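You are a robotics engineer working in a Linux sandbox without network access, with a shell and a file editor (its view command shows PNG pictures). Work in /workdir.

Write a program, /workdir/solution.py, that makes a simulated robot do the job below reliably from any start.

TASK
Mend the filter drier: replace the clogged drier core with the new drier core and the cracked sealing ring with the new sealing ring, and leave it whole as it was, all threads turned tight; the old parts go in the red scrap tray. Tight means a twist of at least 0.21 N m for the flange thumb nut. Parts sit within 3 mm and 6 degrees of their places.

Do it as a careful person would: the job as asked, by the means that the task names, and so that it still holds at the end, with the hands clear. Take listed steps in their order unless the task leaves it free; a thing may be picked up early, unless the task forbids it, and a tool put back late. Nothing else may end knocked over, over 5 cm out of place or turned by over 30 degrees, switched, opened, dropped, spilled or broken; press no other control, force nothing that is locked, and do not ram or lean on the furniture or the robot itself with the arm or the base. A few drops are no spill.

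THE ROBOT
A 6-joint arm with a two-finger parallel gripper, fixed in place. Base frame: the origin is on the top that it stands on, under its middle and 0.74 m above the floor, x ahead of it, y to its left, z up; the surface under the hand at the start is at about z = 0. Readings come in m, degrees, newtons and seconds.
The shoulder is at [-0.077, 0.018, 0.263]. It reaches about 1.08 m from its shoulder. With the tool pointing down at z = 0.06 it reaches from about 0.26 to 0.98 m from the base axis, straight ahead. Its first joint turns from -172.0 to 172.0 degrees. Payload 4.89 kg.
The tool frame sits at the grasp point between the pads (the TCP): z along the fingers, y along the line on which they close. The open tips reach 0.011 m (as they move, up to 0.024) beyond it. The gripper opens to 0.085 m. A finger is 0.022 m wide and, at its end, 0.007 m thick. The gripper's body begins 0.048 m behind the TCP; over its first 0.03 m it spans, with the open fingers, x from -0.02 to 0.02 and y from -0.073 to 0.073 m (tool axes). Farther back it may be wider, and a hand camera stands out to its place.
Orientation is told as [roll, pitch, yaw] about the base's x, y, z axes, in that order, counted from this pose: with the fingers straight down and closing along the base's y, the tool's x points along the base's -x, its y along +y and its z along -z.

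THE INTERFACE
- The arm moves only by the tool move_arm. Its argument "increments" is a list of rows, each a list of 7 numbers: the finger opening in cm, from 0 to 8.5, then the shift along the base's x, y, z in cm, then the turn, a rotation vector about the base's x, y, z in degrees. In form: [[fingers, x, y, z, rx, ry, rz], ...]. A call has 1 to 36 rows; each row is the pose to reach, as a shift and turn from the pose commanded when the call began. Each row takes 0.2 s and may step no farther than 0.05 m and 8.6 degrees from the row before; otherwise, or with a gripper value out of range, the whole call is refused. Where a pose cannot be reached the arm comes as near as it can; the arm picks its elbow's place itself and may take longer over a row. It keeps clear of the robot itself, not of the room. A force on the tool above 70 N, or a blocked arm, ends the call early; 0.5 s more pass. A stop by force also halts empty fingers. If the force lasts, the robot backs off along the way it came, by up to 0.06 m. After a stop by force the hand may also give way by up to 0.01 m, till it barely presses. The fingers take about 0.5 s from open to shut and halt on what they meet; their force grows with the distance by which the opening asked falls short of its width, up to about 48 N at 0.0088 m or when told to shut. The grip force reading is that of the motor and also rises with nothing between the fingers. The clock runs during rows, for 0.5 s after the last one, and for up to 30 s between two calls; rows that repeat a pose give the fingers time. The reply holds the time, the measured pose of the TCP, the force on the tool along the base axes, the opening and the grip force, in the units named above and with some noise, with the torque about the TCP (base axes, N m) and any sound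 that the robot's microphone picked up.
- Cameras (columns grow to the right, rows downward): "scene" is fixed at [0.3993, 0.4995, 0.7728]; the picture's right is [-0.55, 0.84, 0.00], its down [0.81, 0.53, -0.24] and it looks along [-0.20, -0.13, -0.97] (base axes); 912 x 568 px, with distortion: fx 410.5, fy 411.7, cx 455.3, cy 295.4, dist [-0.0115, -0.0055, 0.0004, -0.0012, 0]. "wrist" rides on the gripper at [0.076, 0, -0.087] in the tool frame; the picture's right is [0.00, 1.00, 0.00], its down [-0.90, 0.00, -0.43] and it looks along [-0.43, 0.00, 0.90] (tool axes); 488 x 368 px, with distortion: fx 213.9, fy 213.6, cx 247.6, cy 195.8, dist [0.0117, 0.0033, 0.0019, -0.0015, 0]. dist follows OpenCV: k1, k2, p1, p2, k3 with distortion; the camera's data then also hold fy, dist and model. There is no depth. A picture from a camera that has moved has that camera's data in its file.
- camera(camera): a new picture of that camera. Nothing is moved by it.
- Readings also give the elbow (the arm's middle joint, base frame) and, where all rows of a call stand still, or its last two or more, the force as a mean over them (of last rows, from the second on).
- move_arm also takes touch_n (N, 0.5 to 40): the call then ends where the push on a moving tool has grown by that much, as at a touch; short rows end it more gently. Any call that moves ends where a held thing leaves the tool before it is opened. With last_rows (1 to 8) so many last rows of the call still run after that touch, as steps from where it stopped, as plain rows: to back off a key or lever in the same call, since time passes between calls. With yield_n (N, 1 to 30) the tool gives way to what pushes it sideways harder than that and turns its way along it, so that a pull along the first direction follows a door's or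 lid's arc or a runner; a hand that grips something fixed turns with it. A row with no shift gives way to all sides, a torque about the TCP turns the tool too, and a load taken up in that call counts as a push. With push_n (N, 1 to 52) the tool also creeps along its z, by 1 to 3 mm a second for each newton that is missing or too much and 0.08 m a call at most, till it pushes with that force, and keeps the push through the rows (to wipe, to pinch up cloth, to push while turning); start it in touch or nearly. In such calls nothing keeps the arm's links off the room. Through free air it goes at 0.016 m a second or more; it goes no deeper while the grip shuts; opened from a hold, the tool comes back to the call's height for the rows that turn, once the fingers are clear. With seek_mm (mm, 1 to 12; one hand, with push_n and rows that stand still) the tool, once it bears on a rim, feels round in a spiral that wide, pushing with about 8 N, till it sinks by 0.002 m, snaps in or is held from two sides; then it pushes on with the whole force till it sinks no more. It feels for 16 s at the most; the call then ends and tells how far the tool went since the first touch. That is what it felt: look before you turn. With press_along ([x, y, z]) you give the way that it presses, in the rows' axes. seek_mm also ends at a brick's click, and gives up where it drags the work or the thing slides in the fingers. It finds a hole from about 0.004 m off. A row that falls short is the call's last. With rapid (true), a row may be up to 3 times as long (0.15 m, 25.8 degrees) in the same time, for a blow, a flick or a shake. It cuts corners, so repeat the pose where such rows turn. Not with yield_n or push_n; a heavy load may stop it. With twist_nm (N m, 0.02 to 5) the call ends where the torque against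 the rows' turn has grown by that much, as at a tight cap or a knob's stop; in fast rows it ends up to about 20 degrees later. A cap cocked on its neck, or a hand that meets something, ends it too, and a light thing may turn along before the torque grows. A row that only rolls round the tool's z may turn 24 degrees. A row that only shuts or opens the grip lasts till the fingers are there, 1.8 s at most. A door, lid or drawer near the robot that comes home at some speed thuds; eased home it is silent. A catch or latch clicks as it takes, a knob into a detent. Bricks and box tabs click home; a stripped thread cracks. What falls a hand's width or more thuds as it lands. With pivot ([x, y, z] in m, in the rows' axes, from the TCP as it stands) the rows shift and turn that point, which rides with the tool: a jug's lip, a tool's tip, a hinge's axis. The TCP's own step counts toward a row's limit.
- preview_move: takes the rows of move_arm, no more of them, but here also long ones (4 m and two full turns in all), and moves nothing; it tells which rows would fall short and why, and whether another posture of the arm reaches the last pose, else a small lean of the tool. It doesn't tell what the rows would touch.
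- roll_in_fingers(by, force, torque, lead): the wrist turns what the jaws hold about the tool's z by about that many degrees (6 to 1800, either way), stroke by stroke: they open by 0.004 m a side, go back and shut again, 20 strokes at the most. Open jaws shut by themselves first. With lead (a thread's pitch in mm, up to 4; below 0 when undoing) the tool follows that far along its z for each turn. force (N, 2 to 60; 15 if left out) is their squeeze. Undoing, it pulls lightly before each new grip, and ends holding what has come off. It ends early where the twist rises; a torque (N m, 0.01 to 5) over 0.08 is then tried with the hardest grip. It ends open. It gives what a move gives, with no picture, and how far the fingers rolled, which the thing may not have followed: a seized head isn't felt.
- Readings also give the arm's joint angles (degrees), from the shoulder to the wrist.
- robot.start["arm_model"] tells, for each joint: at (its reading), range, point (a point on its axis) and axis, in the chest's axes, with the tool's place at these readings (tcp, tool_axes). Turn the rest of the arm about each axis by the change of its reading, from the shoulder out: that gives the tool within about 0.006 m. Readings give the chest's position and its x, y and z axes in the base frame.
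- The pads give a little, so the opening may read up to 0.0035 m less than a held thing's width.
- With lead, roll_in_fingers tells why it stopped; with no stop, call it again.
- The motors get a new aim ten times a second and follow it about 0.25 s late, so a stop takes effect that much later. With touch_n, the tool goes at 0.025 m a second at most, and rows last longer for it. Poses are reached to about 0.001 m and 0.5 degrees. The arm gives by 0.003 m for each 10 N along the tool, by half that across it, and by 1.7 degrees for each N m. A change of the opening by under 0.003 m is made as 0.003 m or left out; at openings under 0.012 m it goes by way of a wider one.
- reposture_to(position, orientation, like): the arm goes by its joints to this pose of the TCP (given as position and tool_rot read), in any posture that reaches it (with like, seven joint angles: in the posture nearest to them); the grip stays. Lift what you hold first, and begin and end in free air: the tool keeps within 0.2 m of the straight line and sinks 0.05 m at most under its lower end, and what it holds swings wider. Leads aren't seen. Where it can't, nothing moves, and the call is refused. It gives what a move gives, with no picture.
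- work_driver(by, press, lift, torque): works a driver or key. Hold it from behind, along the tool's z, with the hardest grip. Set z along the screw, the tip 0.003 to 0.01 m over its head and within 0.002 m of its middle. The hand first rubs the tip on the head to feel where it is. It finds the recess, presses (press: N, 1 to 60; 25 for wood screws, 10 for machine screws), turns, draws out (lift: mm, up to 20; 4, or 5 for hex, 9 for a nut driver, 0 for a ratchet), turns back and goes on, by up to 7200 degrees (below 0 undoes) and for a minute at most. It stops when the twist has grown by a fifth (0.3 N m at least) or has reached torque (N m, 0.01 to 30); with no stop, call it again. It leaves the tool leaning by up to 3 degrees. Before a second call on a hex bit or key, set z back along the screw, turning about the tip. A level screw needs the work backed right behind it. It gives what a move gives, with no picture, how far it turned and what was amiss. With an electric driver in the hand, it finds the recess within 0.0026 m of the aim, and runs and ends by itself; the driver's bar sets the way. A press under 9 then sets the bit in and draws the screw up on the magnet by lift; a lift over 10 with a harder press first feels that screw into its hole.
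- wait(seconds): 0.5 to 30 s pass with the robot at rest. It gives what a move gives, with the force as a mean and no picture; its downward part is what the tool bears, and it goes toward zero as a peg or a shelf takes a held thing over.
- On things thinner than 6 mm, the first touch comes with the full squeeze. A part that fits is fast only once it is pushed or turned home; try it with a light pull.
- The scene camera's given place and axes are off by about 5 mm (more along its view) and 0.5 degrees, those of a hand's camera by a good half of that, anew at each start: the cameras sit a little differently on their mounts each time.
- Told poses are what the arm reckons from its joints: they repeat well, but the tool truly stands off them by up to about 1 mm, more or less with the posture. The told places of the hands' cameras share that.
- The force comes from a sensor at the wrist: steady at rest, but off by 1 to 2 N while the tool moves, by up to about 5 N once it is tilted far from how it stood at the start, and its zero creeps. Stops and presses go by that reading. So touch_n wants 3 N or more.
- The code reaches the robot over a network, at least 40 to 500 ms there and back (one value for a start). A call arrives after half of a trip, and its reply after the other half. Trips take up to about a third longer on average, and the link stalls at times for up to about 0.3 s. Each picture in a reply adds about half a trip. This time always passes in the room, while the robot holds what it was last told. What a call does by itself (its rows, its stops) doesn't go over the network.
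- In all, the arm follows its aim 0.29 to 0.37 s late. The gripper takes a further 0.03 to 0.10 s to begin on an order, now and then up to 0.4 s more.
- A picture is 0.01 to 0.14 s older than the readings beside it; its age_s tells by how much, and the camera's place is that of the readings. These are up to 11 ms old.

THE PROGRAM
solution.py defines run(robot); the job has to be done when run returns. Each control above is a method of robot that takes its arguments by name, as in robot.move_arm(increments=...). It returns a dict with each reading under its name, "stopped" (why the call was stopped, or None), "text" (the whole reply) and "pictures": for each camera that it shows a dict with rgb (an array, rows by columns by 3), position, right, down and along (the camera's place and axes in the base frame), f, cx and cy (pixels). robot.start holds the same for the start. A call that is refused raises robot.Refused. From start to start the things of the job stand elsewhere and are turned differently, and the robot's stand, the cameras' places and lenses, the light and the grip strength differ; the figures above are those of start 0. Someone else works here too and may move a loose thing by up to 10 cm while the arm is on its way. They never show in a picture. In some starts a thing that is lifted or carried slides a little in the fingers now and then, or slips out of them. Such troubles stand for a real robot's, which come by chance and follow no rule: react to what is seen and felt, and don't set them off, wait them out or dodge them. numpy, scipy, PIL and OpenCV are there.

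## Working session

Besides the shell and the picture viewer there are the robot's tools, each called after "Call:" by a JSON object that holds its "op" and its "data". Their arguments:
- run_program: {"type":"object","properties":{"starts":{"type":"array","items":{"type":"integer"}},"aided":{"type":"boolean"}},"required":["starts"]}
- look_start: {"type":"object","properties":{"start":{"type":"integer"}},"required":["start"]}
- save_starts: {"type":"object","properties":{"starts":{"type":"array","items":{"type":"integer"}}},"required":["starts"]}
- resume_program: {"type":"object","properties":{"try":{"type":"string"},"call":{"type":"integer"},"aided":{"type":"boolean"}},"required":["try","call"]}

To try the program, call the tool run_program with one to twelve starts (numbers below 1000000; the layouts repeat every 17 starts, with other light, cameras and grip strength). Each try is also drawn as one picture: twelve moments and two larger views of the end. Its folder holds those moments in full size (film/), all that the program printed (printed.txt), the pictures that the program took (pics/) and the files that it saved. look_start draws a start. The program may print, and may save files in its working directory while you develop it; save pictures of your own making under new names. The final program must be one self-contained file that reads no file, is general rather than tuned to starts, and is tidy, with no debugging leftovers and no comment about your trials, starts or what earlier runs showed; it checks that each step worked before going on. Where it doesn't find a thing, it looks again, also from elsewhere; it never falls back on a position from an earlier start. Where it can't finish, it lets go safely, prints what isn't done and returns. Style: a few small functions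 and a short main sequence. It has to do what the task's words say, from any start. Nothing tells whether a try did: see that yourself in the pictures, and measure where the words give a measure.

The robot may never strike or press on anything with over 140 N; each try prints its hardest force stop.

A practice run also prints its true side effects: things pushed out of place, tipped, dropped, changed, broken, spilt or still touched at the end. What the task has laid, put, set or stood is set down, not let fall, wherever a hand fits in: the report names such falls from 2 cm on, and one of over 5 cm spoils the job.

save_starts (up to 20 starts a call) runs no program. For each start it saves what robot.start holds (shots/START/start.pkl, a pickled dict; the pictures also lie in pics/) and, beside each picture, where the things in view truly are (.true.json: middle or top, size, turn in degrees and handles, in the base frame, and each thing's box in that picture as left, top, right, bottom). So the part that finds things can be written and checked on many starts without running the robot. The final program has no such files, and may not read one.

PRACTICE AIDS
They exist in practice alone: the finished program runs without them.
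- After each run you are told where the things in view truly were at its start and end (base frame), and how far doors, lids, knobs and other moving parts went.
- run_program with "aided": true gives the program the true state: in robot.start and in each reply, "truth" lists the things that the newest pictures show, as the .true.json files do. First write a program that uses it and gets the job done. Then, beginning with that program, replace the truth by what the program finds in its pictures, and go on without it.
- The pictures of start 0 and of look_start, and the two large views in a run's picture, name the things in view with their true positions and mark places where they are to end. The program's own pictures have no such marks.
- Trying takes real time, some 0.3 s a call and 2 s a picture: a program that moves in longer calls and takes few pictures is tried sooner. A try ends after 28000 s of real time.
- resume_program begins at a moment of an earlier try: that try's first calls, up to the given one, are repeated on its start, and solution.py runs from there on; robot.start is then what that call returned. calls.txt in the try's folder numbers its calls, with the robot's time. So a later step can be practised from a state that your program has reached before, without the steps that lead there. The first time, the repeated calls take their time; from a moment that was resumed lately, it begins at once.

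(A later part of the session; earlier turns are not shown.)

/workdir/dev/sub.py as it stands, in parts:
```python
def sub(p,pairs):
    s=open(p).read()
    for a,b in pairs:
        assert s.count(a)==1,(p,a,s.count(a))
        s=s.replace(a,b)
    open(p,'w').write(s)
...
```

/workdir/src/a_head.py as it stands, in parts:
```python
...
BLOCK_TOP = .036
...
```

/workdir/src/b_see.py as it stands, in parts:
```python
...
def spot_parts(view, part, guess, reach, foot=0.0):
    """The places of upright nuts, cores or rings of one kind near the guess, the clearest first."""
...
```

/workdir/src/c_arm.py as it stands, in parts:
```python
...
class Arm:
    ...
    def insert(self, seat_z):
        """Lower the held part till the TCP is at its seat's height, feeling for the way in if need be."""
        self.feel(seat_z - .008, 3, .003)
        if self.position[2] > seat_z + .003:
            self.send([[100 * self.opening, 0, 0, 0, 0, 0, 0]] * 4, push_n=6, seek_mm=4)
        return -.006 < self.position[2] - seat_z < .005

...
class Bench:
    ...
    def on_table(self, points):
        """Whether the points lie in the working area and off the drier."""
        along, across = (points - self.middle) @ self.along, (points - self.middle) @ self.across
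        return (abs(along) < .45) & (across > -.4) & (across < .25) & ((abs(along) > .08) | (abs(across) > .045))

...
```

```bash
cd /workdir && cat src/c_arm.py
```

```text
# ---------------------------------------------------------------- moving

class Arm:
    """The robot, moved to absolute poses: a place, a yaw, and a pitch about the fingers' closing line."""

    REACH, HAND_LENGTH, CAMERA_BEHIND, SIDEWAYS, ROLL_LIMIT = .9, .16, .076, .127, 172

    def __init__(self, robot):
        self.robot, self.state = robot, robot.start
        self.opening = .085
        self.mount = np.zeros(6)
        self.load, self.side = None, 0.0      # the held part, and its offset along the closing line

    @property
    def position(self):
        return np.array(self.state["position"])

    @property
    def yaw(self):
        joints = self.state["joint angles"]
        return nearest_turn(self.state["tool_rot"][2], joints[0] - joints[-1])

    def neutral_yaw(self, place):
        """The yaw at which the wrist's last joint stands in the middle of its range at this place."""
        return bearing(place - BASE_AXIS) - np.degrees(np.arcsin(self.SIDEWAYS / apart(place, BASE_AXIS)))

    def look(self, camera="wrist"):
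        picture = self.robot.camera(camera=camera)["pictures"][camera]
        return View(picture, self.mount) if camera == "wrist" else View(picture)

    @property
    def gripping(self):
        return self.state["width"] > self.opening + .001 and self.state["gripper_force"] > 8

    def holds(self, part):
        return self.gripping and part.width[0] < self.state["width"] < part.width[1]

    def send(self, rows, **options):
        self.state = self.robot.move_arm(increments=np.array(rows, float).tolist(), **options)
        stopped = self.state["stopped"]
        if self.load and (not self.holds(self.load) or "left the tool" in (stopped or "")):
            raise Slip(f"the {self.load.name} slipped")
        return stopped

    def reach(self, to, yaw=None, pitch=0.0, step=.04, **options):
        """Head straight for a pose; returns why the move was stopped, if it was."""
        yaw = self.yaw if yaw is None else yaw
        if abs(yaw - self.yaw) > 170:
            stopped = self.reach((self.position + to) / 2, (yaw + self.yaw) / 2, pitch, step, **options)
            if stopped:
                return stopped
        start, shift = np.r_[self.state["tool_rot"][:2], self.yaw], to - self.position
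        turn = [0, pitch, yaw] - start
        count = int(np.clip(np.ceil(max(np.linalg.norm(shift) / step, np.linalg.norm(turn) / 8)), 1, 36))
        share = np.arange(1, count + 1)[:, None] / count
        turns = Rotation.from_euler("xyz", start + share * turn, True) * Rotation.from_euler("xyz", start, True).inv()
        rows = np.c_[np.full(count, 100 * self.opening), 100 * share * shift, turns.as_rotvec(degrees=True)]
        return self.send(rows, **options)

    def move(self, to, yaw=None, pitch=0.0, step=.04, slack=.006, **options):
        if self.reach(to, yaw, pitch, step, **options) or np.linalg.norm(self.position - to) > slack:
            raise Retry(f"the hand did not get to {np.round(to, 3)}")

    def rise(self, z):
        """Go straight up to this height, or as near to it as the arm reaches."""
        if self.position[2] < z - .003:
            self.move(level(self.position, z), slack=.1)

    def settle(self, to, yaw):
        for _ in range(2):
            if np.linalg.norm((self.position - to) * [1, 1, .5]) > .0009 or abs(self.yaw - yaw) > 1:
                self.move(to, yaw)

    def feel(self, z, force=4, step=.005, pitch=0.0):
        """Go slowly up or down to this height; True if something is touched on the way."""
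        return bool(self.reach(level(self.position, z), None, pitch, step, touch_n=force))

    def insert(self, seat_z):
        """Lower the held part till the TCP is at its seat's height, feeling for the way in if need be."""
        self.feel(seat_z - .008, 3, .003)
        if self.position[2] > seat_z + .003:
            self.send([[100 * self.opening, 0, 0, 0, 0, 0, 0]] * 4, push_n=6, seek_mm=4)
        return -.006 < self.position[2] - seat_z < .005

    def fingers(self, opening):
        self.opening = opening = min(opening, .085)
        self.send([[100 * opening, 0, 0, 0, 0, 0, 0]] * 2)

    def grip(self, part, z, side=0.0, pitch=0.0, slack=.004):
        """Lower the open fingers round a part till the TCP is at this height, and take hold."""
        if self.position[2] > z + .002:
            self.feel(z, pitch=pitch)
        if self.position[2] < z + slack:
            self.fingers(part.squeeze)
        if not self.holds(part):
            raise Retry(f"the {part.name} was not gripped")
        self.load, self.side = part, side

    def release(self, opening):
        self.load = None
        self.fingers(opening)

    def strokes(self, turn, count, **options):
        """Turn a thumb nut stroke by stroke: shut, turn, open, turn back."""
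        shut = [[0, 0, 0, 0, 0, 0, turn * share] for share in (0, .5, 1, 1)]
        opened = [[100 * STROKE_OPENING, 0, 0, 0, 0, 0, turn * share] for share in (1, .5, 0, 0)]
        self.opening = STROKE_OPENING
        return self.send((shut + opened) * count, **options)

    def venture(self, to, yaw=None):
        """Go slowly through space that is not known to be free, and turn back at a touch."""
        start = self.position, self.yaw
        if self.reach(to, yaw, touch_n=8):
            self.reach(*start)
            raise Retry("something is in the way")

    def swing(self, direction, z=HIGH):
        """Rise toward this height as far as the arm reaches, then go round the base's axis to this direction."""
        start, radius = bearing(self.position - BASE_AXIS), apart(self.position, BASE_AXIS)
        z = min(z, np.sqrt(max(self.REACH ** 2 - radius ** 2, 0)))
        if z > self.position[2]:
            self.venture(level(self.position, z))
        z = self.position[2]
        for angle in np.linspace(start, direction, int(np.ceil(abs(direction - start) / 15)) + 1)[1:]:
            self.venture(level(BASE_AXIS + radius * heading(angle), z))


def spare_reach(place):
    """How far a place on the table lies inside the zone where the arm moves freely."""
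    return min(.2 - abs(apart(place, BASE_AXIS) - .61), (place - BASE_AXIS) @ heading(5))


def hand_shape(opening, load=None, side=0.0):
    """The hand and its load as upright cylinders: x, y, radius and lowest z, counted from the TCP."""
    half = opening / 2
    finger = [(x, half + .004, .004, -.024) for x in (-.008, 0, .008)]
    finger += [(0, half + .018, .016, .016), (0, half / 2 + .035, .02, .04), (0, .05, .025, .06)]
    shape = [(x, sign * y, radius, z) for x, y, radius, z in finger for sign in (1, -1)]
    shape += [(0, 0, .04, .048), (0, 0, .06, .09), (-Arm.CAMERA_BEHIND, 0, .03, .06)]
    if load:
        shape += [(x, side, radius, -load.grip - SLIDE) for x, radius, _ in part_shape(load)]
    return np.array(shape)


def part_shape(part):
    """A part as upright cylinders: offset along its yaw, radius and height."""
    if part.name == SHELL.name:
        return [(0, .026, part.height), (0, part.radius, .008), (-.05, .02, .008), (.05, .02, .008)]
    return [(0, part.radius, part.height)]


def on_its_side(part):
    """The part as the hand has to reckon with it while it lies."""
    return part._replace(name="lying " + part.name, radius=np.hypot(part.grip - PAD, np.max(OUTLINES[part], 0)[2]),
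                         height=2 * part.radius, grip=part.radius + PAD)


def lying_grips(part):
    """Ways to grip a lying part: the hand's turn from its axis, the offsets along and across that, and the span."""
    middle, give = part.height / 2 - (part.grip - PAD), min(.02, .35 * part.height)
    crosswise = [(turn, along, across, np.mean(part.width))
                 for across in (0, -.004, .004) for along in (0, -give, give) for turn in (0, 180)]
    endwise = [(turn, middle, shift, part.height) for shift in (0, -.007, .007) for turn in (90, -90)]
    return crosswise + endwise * (part is not SHELL)


def hand_over(arm, place, yaw, grip):
    """The TCP's place and yaw for this grip on a part that lies there in that direction."""
    turn, along, across, _ = grip
    neutral = arm.neutral_yaw(place)
    roll = np.clip(nearest_turn(yaw + turn - neutral, 0), 4 - arm.ROLL_LIMIT, arm.ROLL_LIMIT - 4)
    return place + along * heading(yaw) + across * heading(yaw + 90), neutral + roll


class Bench:
    """What stands where round the drier, and the ways and places that this leaves free."""

    def __init__(self, middle, yaw):
        self.middle, self.yaw = middle, yaw
        self.along, self.across = heading(yaw), heading(yaw + 90)
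        self.tray = None                               # middle and direction
        self.fixed = [Thing(part, self.seat(part, side), yaw)        # known to be on the drier or in the tray
                      for part, side in ((NUT, -1), (NUT, 1), (SHELL, 0), (OLD_CORE, 0), (OLD_RING, 0))]
        self.loose = []                                # the other parts, as last seen
        self.nut_places = {side: self.seat(NUT, side) for side in (-1, 1)}      # where each was left
        self.turns = {-1: 0.0, 1: 0.0}                 # how far each nut has been undone

    def at(self, along, across, z=0.0):
        return self.middle + along * self.along + across * self.across + z * UP

    def seat(self, part, side=0):
        return self.at(side * STUD_SPAN, 0, part.seat)

    def on_seat(self, part, side=0):
        """The thing of this kind that sits on or near its seat, if any."""
        things = [thing for thing in self.fixed + self.loose if thing.part is part]
        return next((thing for thing in things if apart(thing.place, self.seat(part, side)) < .02), None)

    def fitted(self, part, side=0):
        return self.on_seat(part, side) in self.fixed

    def set_aside(self, part):
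        """Whether the part is far enough from the drier to leave the hand room there."""
        return all(apart(thing.place, self.middle) > .13 for thing in self.fixed + self.loose if thing.part is part)

    def scrapped(self, part):
        return any(thing.part is part and thing.place[2] == TRAY_FLOOR for thing in self.fixed)

    def follow_tray(self, pose):
        """Note where the tray is now; what was put in it has gone along."""
        for thing in self.fixed:
            if thing.place[2] == TRAY_FLOOR:
                thing.place = thing.place + pose[0] - self.tray[0]
        self.tray = pose

    def in_tray(self, place):
        middle, yaw = self.tray
        return all(abs((place - middle) @ heading(yaw + turn)) < size / 2 for turn, size in zip((0, 90), TRAY_SIZE))

    def forget(self, thing):
        self.fixed = [other for other in self.fixed if other is not thing]
        self.loose = [other for other in self.loose if other is not thing]

    def on_table(self, points):
        """Whether the points lie in the working area and off the drier."""
        along, across = (points - self.middle) @ self.along, (points - self.middle) @ self.across
        return (abs(along) < .45) & (across > -.4) & (across < .25) & ((abs(along) > .08) | (abs(across) > .045))

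    def obstacles(self, skip=None):
        """Upright cylinders (x, y, radius, top) for the drier, the leaflet behind it, the tray and the parts."""
        found = [(self.at(a, 0), .036, STUD_TOP) for a in np.linspace(-.05, .05, 5)]
        found += [(self.at(side * a, 0), radius, BLOCK_TOP) for side in (-1, 1)
                  for a, radius in ((.08, .012), (.095, .009), (.107, .009), (.119, .009))]
        found += [(self.at(a, b), .01, .008) for a in (-.072, .072) for b in (-.033, .033)]
        found += [(self.at(a, b), .04, z) for a in np.linspace(-.18, .18, 10)
                  for b, z in ((.29, .17), (.35, .26), (.41, .38))]
        if self.tray:
            middle, yaw = self.tray
            found += [(middle + .0105 * (a * heading(yaw) + b * heading(yaw + 90)), .003,
                       TRAY_RIM if abs(a) == 8 or abs(b) == 6 else TRAY_FLOOR)
                      for a in range(-8, 9) for b in range(-6, 7)]
        found += [(thing.place + x * heading(thing.yaw), radius, thing.place[2] + top)
                  for thing in self.fixed + self.loose if thing is not skip
                  for x, radius, top in part_shape(on_its_side(thing.part) if thing.lies else thing.part)]
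        return np.array([(*place[:2], radius, top) for place, radius, top in found])

    @staticmethod
    def gaps(shape, place, yaw, obstacles):
        """The sideways and the upward gap from each cylinder of the shape to each obstacle."""
        axes = (place + shape[:, :1] * heading(yaw) + shape[:, 1:2] * heading(yaw + 90))[:, None, :2]
        sideways = np.linalg.norm(axes - obstacles[:, :2], axis=2) - shape[:, 2:3] - obstacles[:, 2]
        return sideways, place[2] + shape[:, 3:] - obstacles[:, 3]

    def room(self, shape, place, yaw, obstacles):
        return np.maximum(*self.gaps(shape, place, yaw, obstacles)).min()

    def clear_height(self, shape, start, start_yaw, end, end_yaw):
        """The lowest height of the TCP at which the shape gets from one pose to the other."""
        obstacles, height = self.obstacles(), 0.0
        for share in np.linspace(0, 1, 41):
            place, yaw = level(start + share * (end - start), 0), start_yaw + share * (end_yaw - start_yaw)
            sideways, upward = self.gaps(shape, place, yaw, obstacles)
            height = max(height, .012 - upward[sideways < .01].min(initial=1))
        return height

    def best_grasp(self, arm, thing, liked_yaw):
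        """The TCP's place, its yaw and the part's offset for the roomiest grip near the liked yaw."""
        part, neutral = thing.part, arm.neutral_yaw(thing.place)
        if part.name == SHELL.name:
            return thing.place + part.grip * UP, nearest_turn(thing.yaw, liked_yaw, 180), 0.0
        shape, obstacles = hand_shape(part.opening), self.obstacles(thing)
        yaws = [yaw for yaw in liked_yaw + np.arange(-360, 361, 10) if abs(yaw - neutral) < 165]
        grasps = [(thing.place + part.grip * UP - side * heading(yaw + 90), yaw, side)
                  for yaw in yaws for side in (part.side, -part.side)]
        return max(grasps, key=lambda g: min(self.room(shape, *g[:2], obstacles), .02) - 3e-5 * abs(g[1] - liked_yaw))

    def best_lying_grasp(self, arm, thing, grips, z):
        """Of these grips on a fallen thing, the first with room to shut, or the roomiest: room, grip and opening."""
        obstacles, choices = self.obstacles(thing), []
        for grip, play in product(grips, (.028, .01)):
            place, yaw = hand_over(arm, thing.place, thing.yaw, grip)
            opening = min(grip[3] + play, .085)
            sweep = np.vstack([hand_shape(width) for width in np.linspace(0, opening, 6)])
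            choices.append((min(self.room(sweep, level(place, z), yaw, obstacles), .006), grip, opening))
        return max(choices, key=lambda choice: choice[0])

    def free_place(self, part, near):
        """A place on the table close by, with room for the part and for the hand round it."""
        obstacles = self.obstacles()
        size = max(abs(x) + radius for x, radius, _ in part_shape(part))
        margins = obstacles[:, 2] + size + .4 * np.clip(obstacles[:, 3], part.height, .16)

        def merit(place):
            gap = (np.linalg.norm(obstacles[:, :2] - place[:2], axis=1) - margins).min()
            return min(gap, .02, spare_reach(place)) - .05 * apart(place, near)

        return max((self.at(a, b) for a in np.linspace(-.2, .2, 41) for b in np.linspace(-.22, .2, 43)), key=merit)

    def turning_place(self, arm):
        """A place with room for the hand and the wrist to lean far forward and back."""
        sweep = np.array([(-.09, 0, .085, 0), (0, 0, .085, 0), (.07, 0, .085, 0), (.17, 0, .07, .09),
                          (-.16, 0, .07, .09), (-.24, 0, .07, .09), (-.24, -.12, .07, .09)])
        obstacles = self.obstacles()
        places = [self.at(a, b) for a in np.linspace(-.2, .2, 21) for b in np.linspace(-.27, .17, 23)]
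        return max((place for place in places if spare_reach(place) > .03 and .48 < apart(place, BASE_AXIS) < .68),
                   key=lambda place: self.room(sweep, place, arm.neutral_yaw(place), obstacles))

    def stroke_range(self, arm, side):
        """The yaws between which the hand can turn a nut, with its camera away from the shell."""
        neutral = arm.neutral_yaw(self.at(side * STUD_SPAN, 0))
        inward = nearest_turn(self.yaw + 90 + 90 * side, neutral)
        low, high = max(inward - 37, neutral - arm.ROLL_LIMIT), min(inward + 37, neutral + arm.ROLL_LIMIT)
        stroke = min(46, high - low)
        low = np.clip(inward - stroke / 2, low, high - stroke)
        return low, low + stroke


def travel(arm, bench, to, yaw, slack=.006):
    """Go up and over, no higher than the way needs, then down to a pose, ready to stop at a touch."""
    shape = hand_shape(arm.state["width"], arm.load, arm.side)
    height = bench.clear_height(shape, arm.position, arm.yaw, to, yaw)
    arm.rise(max(height, min(to[2], LOW)))
    over = level(to, max(height, to[2], min(arm.position[2], LOW)))
    arm.move(over, yaw, slack=max(slack, .06))
    if np.linalg.norm(arm.position - to) > .003:
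        arm.move(to, yaw, step=.005, slack=slack, touch_n=8)


def look_from(arm, bench, place, yaw):
    """A view from this pose, or from as near to it as the hand safely gets."""
    lowest = bench.clear_height(hand_shape(arm.opening), place, yaw, place, yaw)
    travel(arm, bench, level(place, max(place[2], lowest)), yaw, slack=.3)
    return arm.look()
```

```bash
cd /workdir && cat src/d_job.py
```

```text
# ---------------------------------------------------------------- finding

def measure_drier(arm, guess):
    """Look the guess over from above; if it is the drier, measure it and the hand camera on its nuts."""
    arm.swing(bearing(guess - BASE_AXIS))
    for back in (.08, .03, .12):
        yaw = arm.neutral_yaw(guess) + 90
        arm.venture(level(guess + back * heading(yaw), HIGH), yaw)
        view = arm.look()
        flange = spot_flange(view, guess)
        if flange:
            break
        guess = min(spot_driers(view), key=lambda place: apart(place, guess), default=guess)
    else:
        return None
    rough = Bench(flange[0], nearest_turn(flange[1], arm.neutral_yaw(guess), 180))
    pictures = []
    for across, turn in ((.04, 90), (-.04, 90), (-.04, -90), (.04, -90)):
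        arm.move(rough.at(0, across, LOW), rough.yaw + turn)
        pictures.append(arm.look().picture)
    fit = calibrate(pictures, rough.middle, rough.yaw)
    if fit is None:
        return None
    middle, yaw, arm.mount = fit
    return Bench(middle, yaw)


def find_drier(arm):
    """Lift the hand over anything that its wrist overhangs, and look round for the drier."""
    start, z = bearing(arm.position - BASE_AXIS), arm.position[2] + arm.HAND_LENGTH
    for direction in start + np.array([0, -35, 35, -70, 70]):
        try:
            scene = arm.look("scene")
            arm.swing(direction, z)
            for view in (scene, arm.look()):
                guesses = [place for place in spot_driers(view) if (place - BASE_AXIS) @ heading(direction) > .2]
                bench = guesses and measure_drier(arm, guesses[0])
                if bench:
                    return bench
        except Retry as mishap:
            print(f"Looking elsewhere: {mishap}.")
    raise Trouble("the drier is not to be seen")


def spot_things(view, bench, part):
    """The parts of one kind that stand on the table or have come to rest on their seats."""
    if part is SHELL:
        places = spot_shell(view, bench.middle, .45, bench.on_table)
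        if Plan(view, bench.at(0, 0, .15), .01, .002).colour("blue").mean() > .3:
            places = places or [bench.seat(SHELL)]
    else:
        places = [place for place in spot_parts(view, part, bench.middle, .45) if bench.on_table(place)]
        for side in (-1, 1) if part is NUT else (0,):
            places += spot_parts(view, part, bench.seat(part, side), .016, part.seat)
    return [Thing(part, place, bench.yaw) for place in places]


def spot_fallen(views, bench, part, others):
    """The part of this kind that has dropped onto the drier's block, leans or lies on its side, if one is seen."""
    def clear(points, gap=.006):
        gaps = [apart(points, other.place) - other.part.radius - gap for other in others if other.part is not SHELL]
        return np.min([apart(points, bench.middle) - .03, *gaps], 0) > 0

    for view in views if part is not SHELL else []:
        for place in filter(clear, spot_parts(view, part, bench.middle, .11, BLOCK_TOP)):
            return [Thing(part, place, bench.yaw)]
    if part not in OUTLINES:
        places = np.array([bench.at(a, b) for a in np.arange(-.18, .4, .005) for b in np.arange(-.11, .11, .005)])
        score, *pose = spot_leaning(views, part, places[clear(places, .016)])
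        return [Thing(part, *pose)] if score > LEANING_MATCH else []
    matches = [spot_lying(view, part, bench.middle, .45, lambda points: bench.on_table(points) & clear(points))
               for view in views]
    score, *pose = max(matches, key=lambda match: match[0])
    return [Thing(part, *pose, True)] if score > LYING_MATCH else []


def survey(arm, bench):
    """Find the tray and the loose parts afresh, from further places while some are missing."""
    turn = 90 if arm.yaw > bench.yaw else -90
    missing, tray, seen, views = ALL_PARTS - Counter(thing.part for thing in bench.fixed), None, [], []
    for along, across, turn in ((0, -turn / 3000, turn), (0, turn / 3000, -turn),
                                (-.16, 0, -turn), (.16, 0, -turn), (0, -.15, 90)):
        views.append(look_from(arm, bench, bench.at(along, across, .33), bench.yaw + turn))
        tray = tray or spot_tray(views[-1], bench.middle, .4)
        for part in +missing:
            for thing in spot_things(views[-1], bench, part):
                known = [other.place for other in bench.fixed + seen if other.part is part]
                if missing[part] and all(apart(thing.place, place) > .025 for place in known):
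                    seen.append(thing)
                    missing[part] -= 1
        if tray and not +missing:
            break
    for part in missing.elements():
        seen += spot_fallen(views, bench, part, bench.fixed + seen)
    bench.loose = seen
    if not tray:
        raise Trouble("the scrap tray is not to be seen")
    bench.follow_tray(tray)
    for thing in seen:
        if bench.in_tray(thing.place):
            thing.place = level(thing.place, TRAY_FLOOR)


# ---------------------------------------------------------------- picking up and putting down

def loose_one(bench, part):
    for thing in bench.loose:
        if thing.part is part:
            return thing
    raise Retry(f"the {part.name} is not to be seen")


def look_closer(arm, bench, thing, liked_yaw):
    """Hover over a loose thing and measure it; False if it does not stand there."""
    part = thing.part
    for turn in (0, 30, -30, 0):
        place, yaw, _ = bench.best_grasp(arm, thing, liked_yaw + turn)
        before = thing.place
        if part is SHELL:
            view = look_from(arm, bench, level(place + arm.CAMERA_BEHIND * heading(yaw), LOW), yaw)
            poses, rough = shell_poses(view, before), spot_shell(view, before, .1, bench.on_table)
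        else:
            view = look_from(arm, bench, level(place, before[2] + part.height + .075), yaw)
            poses, rough = [(found, thing.yaw) for found in spot_parts(view, part, before, .05, before[2])], []
        found = poses or [(guess, thing.yaw) for guess in rough] or [(before, thing.yaw)]
        thing.place, thing.yaw = min(found, key=lambda pose: apart(pose[0], before))
        if poses and apart(thing.place, before) < .008:
            break
    return bool(poses) and (part is not NUT or right_way_up(view, thing.place))


def still_there(view, thing, yaw):
    mark, radii = thing.place + thing.part.height * UP, (thing.part.radius, thing.part.bore)
    if thing.part is SHELL:
        mark, radii = thing.place - STUD_SPAN * heading(yaw) + .006 * UP, FLANGE_EYE
    seen, fit = circle(view, mark, radii, .006)
    return fit > .14 and apart(seen, mark) < (.004 if thing.part in (OLD_CORE, OLD_RING) else .0025)


def quarter_turn(arm, part, place):
    """Grip a lying part with the hand leaning forward, lean back to stand it up, and let go."""
    yaw, hold = arm.neutral_yaw(place), part.grip - PAD
    arm.fingers(part.opening + .012)

    def tcp(z, pitch):
        return level(place, z) + PAD * leaning(yaw, pitch)

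    arm.move(tcp(part.radius + .06, 0), yaw)
    arm.move(tcp(part.radius + .06, 50), yaw, 50)
    arm.grip(part, tcp(part.radius, 50)[2], pitch=50, slack=.012)
    for pitch in (50, 0, -35):
        arm.move(tcp(np.hypot(hold, part.radius) + .008, pitch), yaw, pitch)
    arm.feel(tcp(hold - .004, -35)[2], 3, .003, -35)
    arm.release(part.opening + .008)
    arm.move(arm.position + (part.height - hold + .03) * UP, yaw, -35)
    arm.move(arm.position, yaw)


def look_down_on(arm, bench, thing):
    """Measure a thing that does not stand as it should; returns how many quarter turns will right it."""
    part, yaw = thing.part, arm.neutral_yaw(thing.place)
    for _ in range(2):
        lookout = level(thing.place + arm.CAMERA_BEHIND * heading(yaw), .07 + 1.5 * part.height)
        view = look_from(arm, bench, lookout, yaw)
        upside_down = spot_parts(view, NUT, thing.place, .02) if part is NUT else []
        score, *pose = spot_lying(view, part, thing.place, .05, bench.on_table)
        if not upside_down and score < LYING_MATCH:
            raise Retry(f"the {part.name} is not where it was")
        thing.place, thing.yaw = (upside_down[0], yaw) if upside_down else pose
    return 2 if upside_down else 1


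def lift_fallen(arm, bench, thing, grips, held):
    """Lift a fallen thing, reckoned with as the held part, by the best of these grips."""
    floor = TRAY_FLOOR * bench.in_tray(thing.place)
    room, grip, opening = bench.best_lying_grasp(arm, thing, grips, floor + held.grip)
    if room < 0 and floor:
        raise Retry(f"the tray's wall is too close to the {held.name}")
    place, yaw = hand_over(arm, thing.place, thing.yaw, grip)
    arm.fingers(opening)
    travel(arm, bench, level(place, held.height + .04), yaw)
    width = held.width if held.squeeze else (grip[3] - .005, grip[3] + .005)
    arm.grip(held._replace(opening=opening, width=width), floor + held.grip, slack=.012)
    arm.load = arm.load._replace(grip=arm.position[2] - floor)
    bench.forget(thing)
    draw_off(arm, arm.position[2] + .03, 15)
    return grip


def stand_up(arm, bench, thing):
    """Take a fallen thing to where there is room, lay it out in line with the arm and turn it upright."""
    part, quarters = thing.part, look_down_on(arm, bench, thing)
    if quarters == 1:
        grip = lift_fallen(arm, bench, thing, lying_grips(part), on_its_side(part))
    else:
        grip = lift_fallen(arm, bench, thing, [(turn, 0, 0, 2 * part.radius) for turn in range(0, 360, 30)], part)
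    place = bench.turning_place(arm)
    over, yaw = hand_over(arm, place, arm.neutral_yaw(place), grip)
    travel(arm, bench, level(over, arm.load.grip + .018), yaw)
    set_down(arm)
    for quarter in range(quarters):
        quarter_turn(arm, part, place + .008 * quarter * heading(arm.neutral_yaw(place)))


def lay_flat(arm, bench, ring):
    """Measure a ring that leans on something, take it across its slope and lay it on the table."""
    part, yaw = ring.part, arm.neutral_yaw(ring.place)
    arm.fingers(.085)
    views = [look_from(arm, bench, level(ring.place, .15), yaw + turn) for turn in (-80, 0, 80)]
    nearby = Plan(views[0], ring.place, .03, .002).points.reshape(-1, 3)
    score, ring.place, ring.yaw = spot_leaning(views, part, nearby)
    if score < LEANING_MATCH:
        raise Retry(f"the {part.name} is not where it was")
    grips = [(turn + askew, along, 0, 2 * part.radius)
             for askew in (0, -20, 20, -40, 40, 90) for along in (0, .008) for turn in (0, 180)]
    lift_fallen(arm, bench, ring, grips, SQUASHED_RING._replace(name=part.name, height=2 * part.radius))
    park(arm, bench)


def pick_up(arm, bench, thing, liked_yaw):
    """Measure a loose thing from close by and grip it; one that does not stand as it should is righted first."""
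    part = thing.part
    arm.fingers(part.opening)
    if thing.lies or not look_closer(arm, bench, thing, liked_yaw):
        put_right = stand_up if part in OUTLINES else lay_flat
        put_right(arm, bench, thing)
        raise Retry(f"the {part.name} had to be put right")
    place, yaw, side = bench.best_grasp(arm, thing, liked_yaw)
    above = level(place, thing.place[2] + part.height + .04)
    travel(arm, bench, above, yaw)
    arm.settle(above, yaw)
    if not still_there(arm.look(), thing, yaw):
        raise Retry(f"the {part.name} has moved")
    arm.grip(part, place[2], side)
    bench.forget(thing)


def grip_on_drier(arm, bench, thing, part, z, yaw):
    """Come down round a thing on the drier and grip it as that part, with the TCP at this height."""
    arm.fingers(part.opening)
    above = level(thing.place, max(part.seat + part.height + .025, z + .02))
    travel(arm, bench, above, yaw)
    arm.settle(above, yaw)
    arm.grip(part, z)
    bench.forget(thing)


def take(arm, bench, part):
    """Grip a core or the shell, be it on the drier or on the table."""
    thing = bench.on_seat(part)
    if thing:
        grip_on_drier(arm, bench, thing, part, part.seat + part.grip, bench.yaw)
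    else:
        pick_up(arm, bench, loose_one(bench, part), bench.yaw)


def draw_off(arm, z, force):
    """Lift the held part off its seat, but do not force it."""
    part = arm.load
    if arm.feel(z, force):
        arm.release(part.opening)
        raise Retry(f"the {part.name} does not come off")


def set_down(arm, floor=0.0):
    """Lower the held part till it stands on the floor below, let go and rise."""
    part = arm.load
    arm.feel(floor + part.grip - .004 - .008 * (part.height > .01), 3, .003)
    arm.release(part.opening)
    arm.rise(floor + part.height + .05)


def park(arm, bench):
    """Stand the held part on a free place of the table."""
    part = arm.load
    place = bench.free_place(part, arm.position)
    yaw = bench.best_grasp(arm, Thing(part, place, bench.yaw), arm.yaw)[1]
    travel(arm, bench, level(place - arm.side * heading(yaw + 90), part.grip + .018), yaw)
    set_down(arm)
    bench.loose.append(Thing(part, place, yaw))
    return place


def let_go(arm, bench):
    """Leave the hand empty and clear, without dropping what it still holds."""
    if arm.load and arm.gripping:
        arm.load = arm.load._replace(width=(0, .085))
        try:
            park(arm, bench)
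        except Slip:
            pass
    arm.release(max(arm.opening, arm.state["width"] + .008 * arm.gripping))
    arm.rise(LOW)
    arm.fingers(.06)


def seen_at(arm, part, place, slack=.0025):
    """Look from above whether a ring or a core stands in this place."""
    arm.move(place + (part.height + .066) * UP, slack=.03)
    arm.fingers(.065)
    places = spot_parts(arm.look(), part, place, .02, place[2])
    return bool(places) and apart(places[0], place) < slack


def scrap(arm, bench, part):
    """Set the held part down in the tray: the core at its far end, the ring at the end that the core leaves free."""
    cores = [thing.place for thing in bench.fixed + bench.loose if thing.part is OLD_CORE]
    for _ in range(3):
        middle, yaw = bench.tray[0], nearest_turn(bench.tray[1], bench.yaw, 180)
        far = np.clip(arm.REACH + .005 - apart(middle, BASE_AXIS), .015, .035)
        ends = middle + far * heading(yaw), middle - min(.07 - far, .038) * heading(yaw)
        place = level(max(ends, key=lambda end: apart(end, cores[0] if cores else bench.middle)), TRAY_FLOOR)
        travel(arm, bench, level(place - arm.side * heading(yaw + 90), TRAY_RIM + part.grip + .03), yaw)
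        bench.follow_tray(spot_tray(arm.look(), middle, .12) or bench.tray)
        if apart(bench.tray[0], middle) < .015:
            break
    set_down(arm, TRAY_FLOOR)
    if not seen_at(arm, part, place, .02):
        raise Retry(f"the {part.name} does not stand in the tray")
    bench.fixed.append(Thing(part, place, yaw))


# ---------------------------------------------------------------- the steps

def take_nut_off(arm, bench, side):
    stud, nut = bench.seat(NUT, side), bench.on_seat(NUT, side)
    low, high = bench.stroke_range(arm, side)
    arm.fingers(STROKE_OPENING)
    travel(arm, bench, level(stud, .12), low)
    arm.settle(level(stud, .1), low)
    while bench.turns[side] < THREAD_TURNS + 3:
        place = level(stud, NUT_GRIP + .004 * min(bench.turns[side] / 5, 1))
        if arm.position[2] > place[2] + .005 and arm.feel(place[2]):
            raise Retry("the fingers did not get round the nut")
        arm.settle(place, low)
        if bench.turns[side] > THREAD_TURNS + .2:
            arm.grip(NUT, place[2])
            bench.forget(nut)
            arm.move(arm.position, (low + high) / 2)
            if not arm.feel(STUD_TOP + NUT.grip + .006, 6, .002):
                arm.move(level(bench.at(side * .1, 0), arm.position[2]))
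                bench.nut_places[side] = park(arm, bench)
                return
            bench.fixed.append(nut)
            arm.release(STROKE_OPENING)
            arm.move(place, low)
        if arm.strokes(high - low, 4):
            raise Retry("a stroke on the nut was blocked")
        bench.turns[side] += 4 * min(high - low, 45) / 360
    raise Trouble("the nut does not come off")


def take_shell_off(arm, bench):
    take(arm, bench, SHELL)
    draw_off(arm, STUD_TOP + SHELL.grip + .004, 25)
    arm.move(level(arm.position, OLD_CORE.seat + OLD_CORE.height + SHELL.grip + .012), step=.02)
    park(arm, bench)


def scrap_core(arm, bench):
    take(arm, bench, OLD_CORE)
    if arm.position[2] > OLD_CORE.seat + OLD_CORE.grip / 2:
        draw_off(arm, STUD_TOP + OLD_CORE.grip + .012, 38)
    scrap(arm, bench, OLD_CORE)


def scrap_ring(arm, bench):
    ring = bench.on_seat(OLD_RING)
    if ring:
        grip_on_drier(arm, bench, ring, SQUASHED_RING, OLD_RING.seat + .021, bench.yaw)
        arm.move(level(arm.position, STUD_TOP + SQUASHED_RING.grip + .012), step=.005)
    else:
        pick_up(arm, bench, loose_one(bench, OLD_RING), bench.yaw)
    scrap(arm, bench, OLD_RING)


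def fit_ring(arm, bench):
    ring = bench.on_seat(NEW_RING)
    if ring:
        for yaw in (bench.yaw + 90, bench.yaw):              # a pinch each way centres it, and it drops home
            arm.fingers(.08)
            travel(arm, bench, bench.at(0, 0, .09), yaw)
            arm.feel(NEW_RING.seat + .023)
            arm.fingers(2 * NEW_RING.radius)
            arm.fingers(.065)
        bench.forget(ring)
    else:
        pick_up(arm, bench, loose_one(bench, NEW_RING), bench.yaw)
        above = bench.at(0, -.96 * arm.side, STUD_TOP + NEW_RING.grip + .006)
        travel(arm, bench, above, bench.yaw)
        arm.settle(above, bench.yaw)
        arm.feel(.075, 3, .002)
        arm.release(.014)
        arm.move(level(arm.position, .11))
    if not seen_at(arm, NEW_RING, bench.seat(NEW_RING)):
        raise Retry("the new ring is not in its seat")
    bench.fixed.append(Thing(NEW_RING, bench.seat(NEW_RING), bench.yaw))


def fit_core(arm, bench):
    take(arm, bench, NEW_CORE)
    above = bench.at(0, 0, STUD_TOP + NEW_CORE.grip + .01)
    travel(arm, bench, above, bench.yaw)
    arm.settle(above, bench.yaw)
    top = arm.position + (NEW_CORE.height - NEW_CORE.grip) * UP
    if apart(circle(arm.look(), top, (NEW_CORE.radius, NEW_CORE.bore), .015)[0], top) > .0035:
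        raise Slip("the new core has shifted in the fingers")
    if not arm.insert(NEW_CORE.seat + NEW_CORE.grip):
        raise Retry("the new core does not go onto its spigot")
    arm.release(NEW_CORE.opening)
    if not seen_at(arm, NEW_CORE, bench.seat(NEW_CORE)):
        raise Retry("the new core is not in its seat")
    bench.fixed.append(Thing(NEW_CORE, bench.seat(NEW_CORE), bench.yaw))


def fit_shell(arm, bench):
    take(arm, bench, SHELL)
    above = bench.at(0, 0, NEW_CORE.seat + NEW_CORE.height + SHELL.grip + .008)
    travel(arm, bench, above, bench.yaw)
    arm.settle(above, bench.yaw)
    arm.feel(STUD_TOP + SHELL.grip + .004)
    if not arm.insert(SHELL.seat + SHELL.grip):
        raise Retry("the shell does not go onto its studs")
    arm.release(SHELL.opening)
    bench.fixed.append(Thing(SHELL, bench.seat(SHELL), bench.yaw))


def tighten(arm, stud, low, high):
    """Inch a seated nut on till the wrist feels the full twist; True if it is tight."""
    arm.fingers(STROKE_OPENING)
    arm.settle(level(stud, NUT_GRIP), arm.yaw if arm.yaw > low + 20 else min(arm.yaw + 45, high))
    zero, twist = arm.state["ft_torque"][2], 0.0
    arm.fingers(0)
    while twist < TIGHT and arm.yaw > low + 1:
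        arm.send([[0, 0, 0, 0, 0, 0, -2.5]])
        twist = max(twist, arm.state["ft_torque"][2] - zero)
    arm.fingers(STROKE_OPENING)
    return twist > .8 * TIGHT


def start_nut(arm, bench, side, yaw):
    """Set a nut on its stud, unless one has landed there."""
    stud, nut, places = bench.seat(NUT, side), bench.on_seat(NUT, side), bench.nut_places
    above = level(stud, STUD_TOP + NUT.grip + .006)
    if nut:
        grip_on_drier(arm, bench, nut, NUT, NUT_GRIP + .004, yaw)
    else:
        nuts = [thing for thing in bench.loose if thing.part is NUT] or [loose_one(bench, NUT)]
        pick_up(arm, bench, min(nuts, key=lambda n: apart(n.place, places[side]) - apart(n.place, places[-side])), yaw)
        travel(arm, bench, bench.at(side * .1, 0, above[2]), yaw)
    if apart(arm.position, stud) > .004:
        arm.rise(above[2])
        arm.settle(above, yaw)
    if not arm.insert(NUT_GRIP + .004):
        raise Retry("the nut does not go onto its stud")
    arm.load = None


def fit_nut(arm, bench, side):
    stud = bench.seat(NUT, side)
    low, high = bench.stroke_range(arm, side)
    start_nut(arm, bench, side, high)
    arm.strokes(low - high, 1)
    for turns in np.arange(0, THREAD_TURNS + 3, 4 * min(high - low, 45) / 360):
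        arm.settle(level(stud, NUT_GRIP + .004 * max(1 - turns / 4, 0)), high)
        if arm.strokes(low - high, 4, twist_nm=.15) and tighten(arm, stud, low, high):
            break
    else:
        raise Trouble("the nut does not get tight")
    if turns < THREAD_TURNS - 2:
        raise Trouble("the nut binds before it is down")
    bench.fixed.append(Thing(NUT, stud, bench.yaw))


def off_drier(part, side=0):
    return lambda bench: not bench.on_seat(part, side)


# may_wait: whether the later steps can go ahead although this one is not done.
Step = namedtuple("Step", "name action is_done may_wait", defaults=[lambda bench: False])
STEPS = [
    Step("take the near nut off", partial(take_nut_off, side=-1), off_drier(NUT, -1)),
    Step("take the far nut off", partial(take_nut_off, side=1), off_drier(NUT, 1)),
    Step("take the shell off", take_shell_off, lambda bench: bench.set_aside(SHELL), off_drier(SHELL)),
    Step("scrap the clogged core", scrap_core, lambda bench: bench.scrapped(OLD_CORE), off_drier(OLD_CORE)),
    Step("scrap the cracked ring", scrap_ring, lambda bench: bench.scrapped(OLD_RING), off_drier(OLD_RING)),
    Step("fit the new ring", fit_ring, lambda bench: bench.fitted(NEW_RING)),
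    Step("fit the new core", fit_core, lambda bench: bench.fitted(NEW_CORE)),
    Step("fit the shell", fit_shell, lambda bench: bench.fitted(SHELL)),
    Step("tighten the far nut", partial(fit_nut, side=1), lambda bench: bench.fitted(NUT, 1)),
    Step("tighten the near nut", partial(fit_nut, side=-1), lambda bench: bench.fitted(NUT, -1)),
]


def carry_out(arm, bench, step):
    """Do one step and look the bench over; after a mishap it is taken up again. True if it is done."""
    for _ in range(TRIES):
        try:
            step.action(arm, bench)
        except Retry as mishap:
            print(f"Trying again: {mishap}.")
            let_go(arm, bench)
        survey(arm, bench)
        if step.is_done(bench):
            return True
    if not step.may_wait(bench):
        raise Trouble(f"no try to {step.name} worked")
    return False


def run(robot):
    arm, bench, left = Arm(robot), None, [step.name for step in STEPS]
    try:
        bench = find_drier(arm)
        survey(arm, bench)
        for step in STEPS:
            if carry_out(arm, bench, step):
                left.remove(step.name)
    except (Trouble, robot.Refused) as trouble:
        print(f"Stopped: {trouble}.")
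    if bench:
        try:
            let_go(arm, bench)
        except (Trouble, robot.Refused) as trouble:
            print(f"Not clear of the work: {trouble}.")
    print(f"Not done: {', '.join(left)}." if left else "Done: the drier is mended and the old parts are in the tray.")
```

```bash
cd /workdir && cat dev/build.sh dev/p4.py dev/check.py && ls && ls runs 2>/dev/null | tail -5; cat dev/sub.py
```

```text
#!/bin/bash
cd /workdir; cat src/a_head.py src/b_see.py src/c_arm.py src/d_job.py > dev/prog.py
if [ "$1" = final ]; then cp dev/prog.py solution.py; else cat dev/prog.py dev/spy.py $@ > solution.py; fi
python3 -c "import ast;ast.parse(open('/workdir/solution.py').read())"; python3 -m pyflakes dev/prog.py 2>/dev/null; wc -l dev/prog.py
SL={'load':None,'left':1e9,'n':0,'rng':None,'done':Counter()}
CHANCE={'thumb nut':.4,'shell':.35,'new core':.5,'clogged core':.5,'new ring':.5,'cracked ring':.4}
_send=Arm.send
def send(self,rows,**options):
    rows=np.array(rows,float)
    if SL['rng'] is None and self.mount.any(): SL['rng']=np.random.default_rng(int(abs(self.mount[0])*1e7))
    if not self.load: SL['load']=None
    elif SL['load'] is None:
        SL['load']=self.load; n=self.load.name; SL['z']=self.position[2]
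        SL['left']=SL['rng'].integers(0,16) if SL['rng'].random()<CHANCE.get(n,0) and SL['done'][n]<1+(n=='thumb nut') and SL['n']<4 else 1e9
    if self.load and np.abs(rows[:,1:4]).max()>.3 and SL['left']<1e8:
        up=self.position[2]+rows[:,3]/100>SL['z']+.012
        for k in range(len(rows)):
            if up[k]:
                SL['left']-=1
                if SL['left']<0:
                    rows[k:,0]=100*self.state['width']+.9; SL['left']=1e9; SL['n']+=1; SL['done'][self.load.name]+=1
                    rows=rows[:k+3]
                    log('!!! dropping',self.load.name,'at',np.round(self.position*1000+rows[k,1:4]*10)); break
    return _send(self,rows,**options)
Arm.send=send
import sys; sys.path.insert(0,'/workdir/dev')
from data import *; import os
for r in sorted(glob.glob(f'/workdir/runs/{sys.argv[1]}_*')):
    L=open(r+'/log.txt').read().split('\n'); tw=[]; z=None
    for i,l in enumerate(L):
        if 'tighten' in l and ' Tz ' in l:
            t=float(l.split(' Tz ')[1].split()[0])
            if '/settle' in l or (z is None): z=t
            if l.split()[1].endswith('tighten') and not L[i+1].split()[1].endswith('tighten'): tw.append(round(t,2))
    st=load(sorted(glob.glob(r+'/state_*.pk'))[0]); out={}; first={}
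    for f in sorted(glob.glob(r+'/p*.pkl')):
        for a in load(f)['truth'] or []:
            if a['name'] in('new sealing ring','new drier core','drier shell'): out[a['name']]=a; first.setdefault(a['name'],a)
    m=np.array(first['drier shell']['centre']) if first else 0
    snd=set(re.findall(r"sound[^']*",'\n'.join(L)))
    print(r[-12:],'twist',tw,[(k.split()[-1],np.round((np.array(a['centre'])-m*[1,1,0])*1000).astype(int).tolist(),a['tilt']) for k,a in out.items()],snd or '')
dev
m1.png
m2.png
m3.png
pics
runs
shots
solution.py
src
src_v1
src_v2
start0
049_start501
049_start502
049_start505
049_start507
049_start508
def sub(p,pairs):
    s=open(p).read()
    for a,b in pairs:
        assert s.count(a)==1,(p,a,s.count(a))
        s=s.replace(a,b)
    open(p,'w').write(s)
def between(p,start,end,new):
    s=open(p).read(); a=s.index(start); b=s.index(end,a) if end else len(s)
    open(p,'w').write(s[:a]+new+s[b:])
```

```bash
cd /workdir && python3 - <<'E'
import sys; sys.path.insert(0,'dev')
from sub import *
sub('src/d_job.py',[("""        places = [place for place in spot_parts(view, part, bench.middle, .45) if bench.on_table(place)]
""","""        places = [place for place in spot_parts(view, part, bench.middle, .45)
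                  if bench.on_table(place) and bench.on_table(place + (view.eye - place) * BLOCK_TOP / view.eye[2])]
""")])
E
dev/build.sh dev/p4.py
```

```text
1202 dev/prog.py
```

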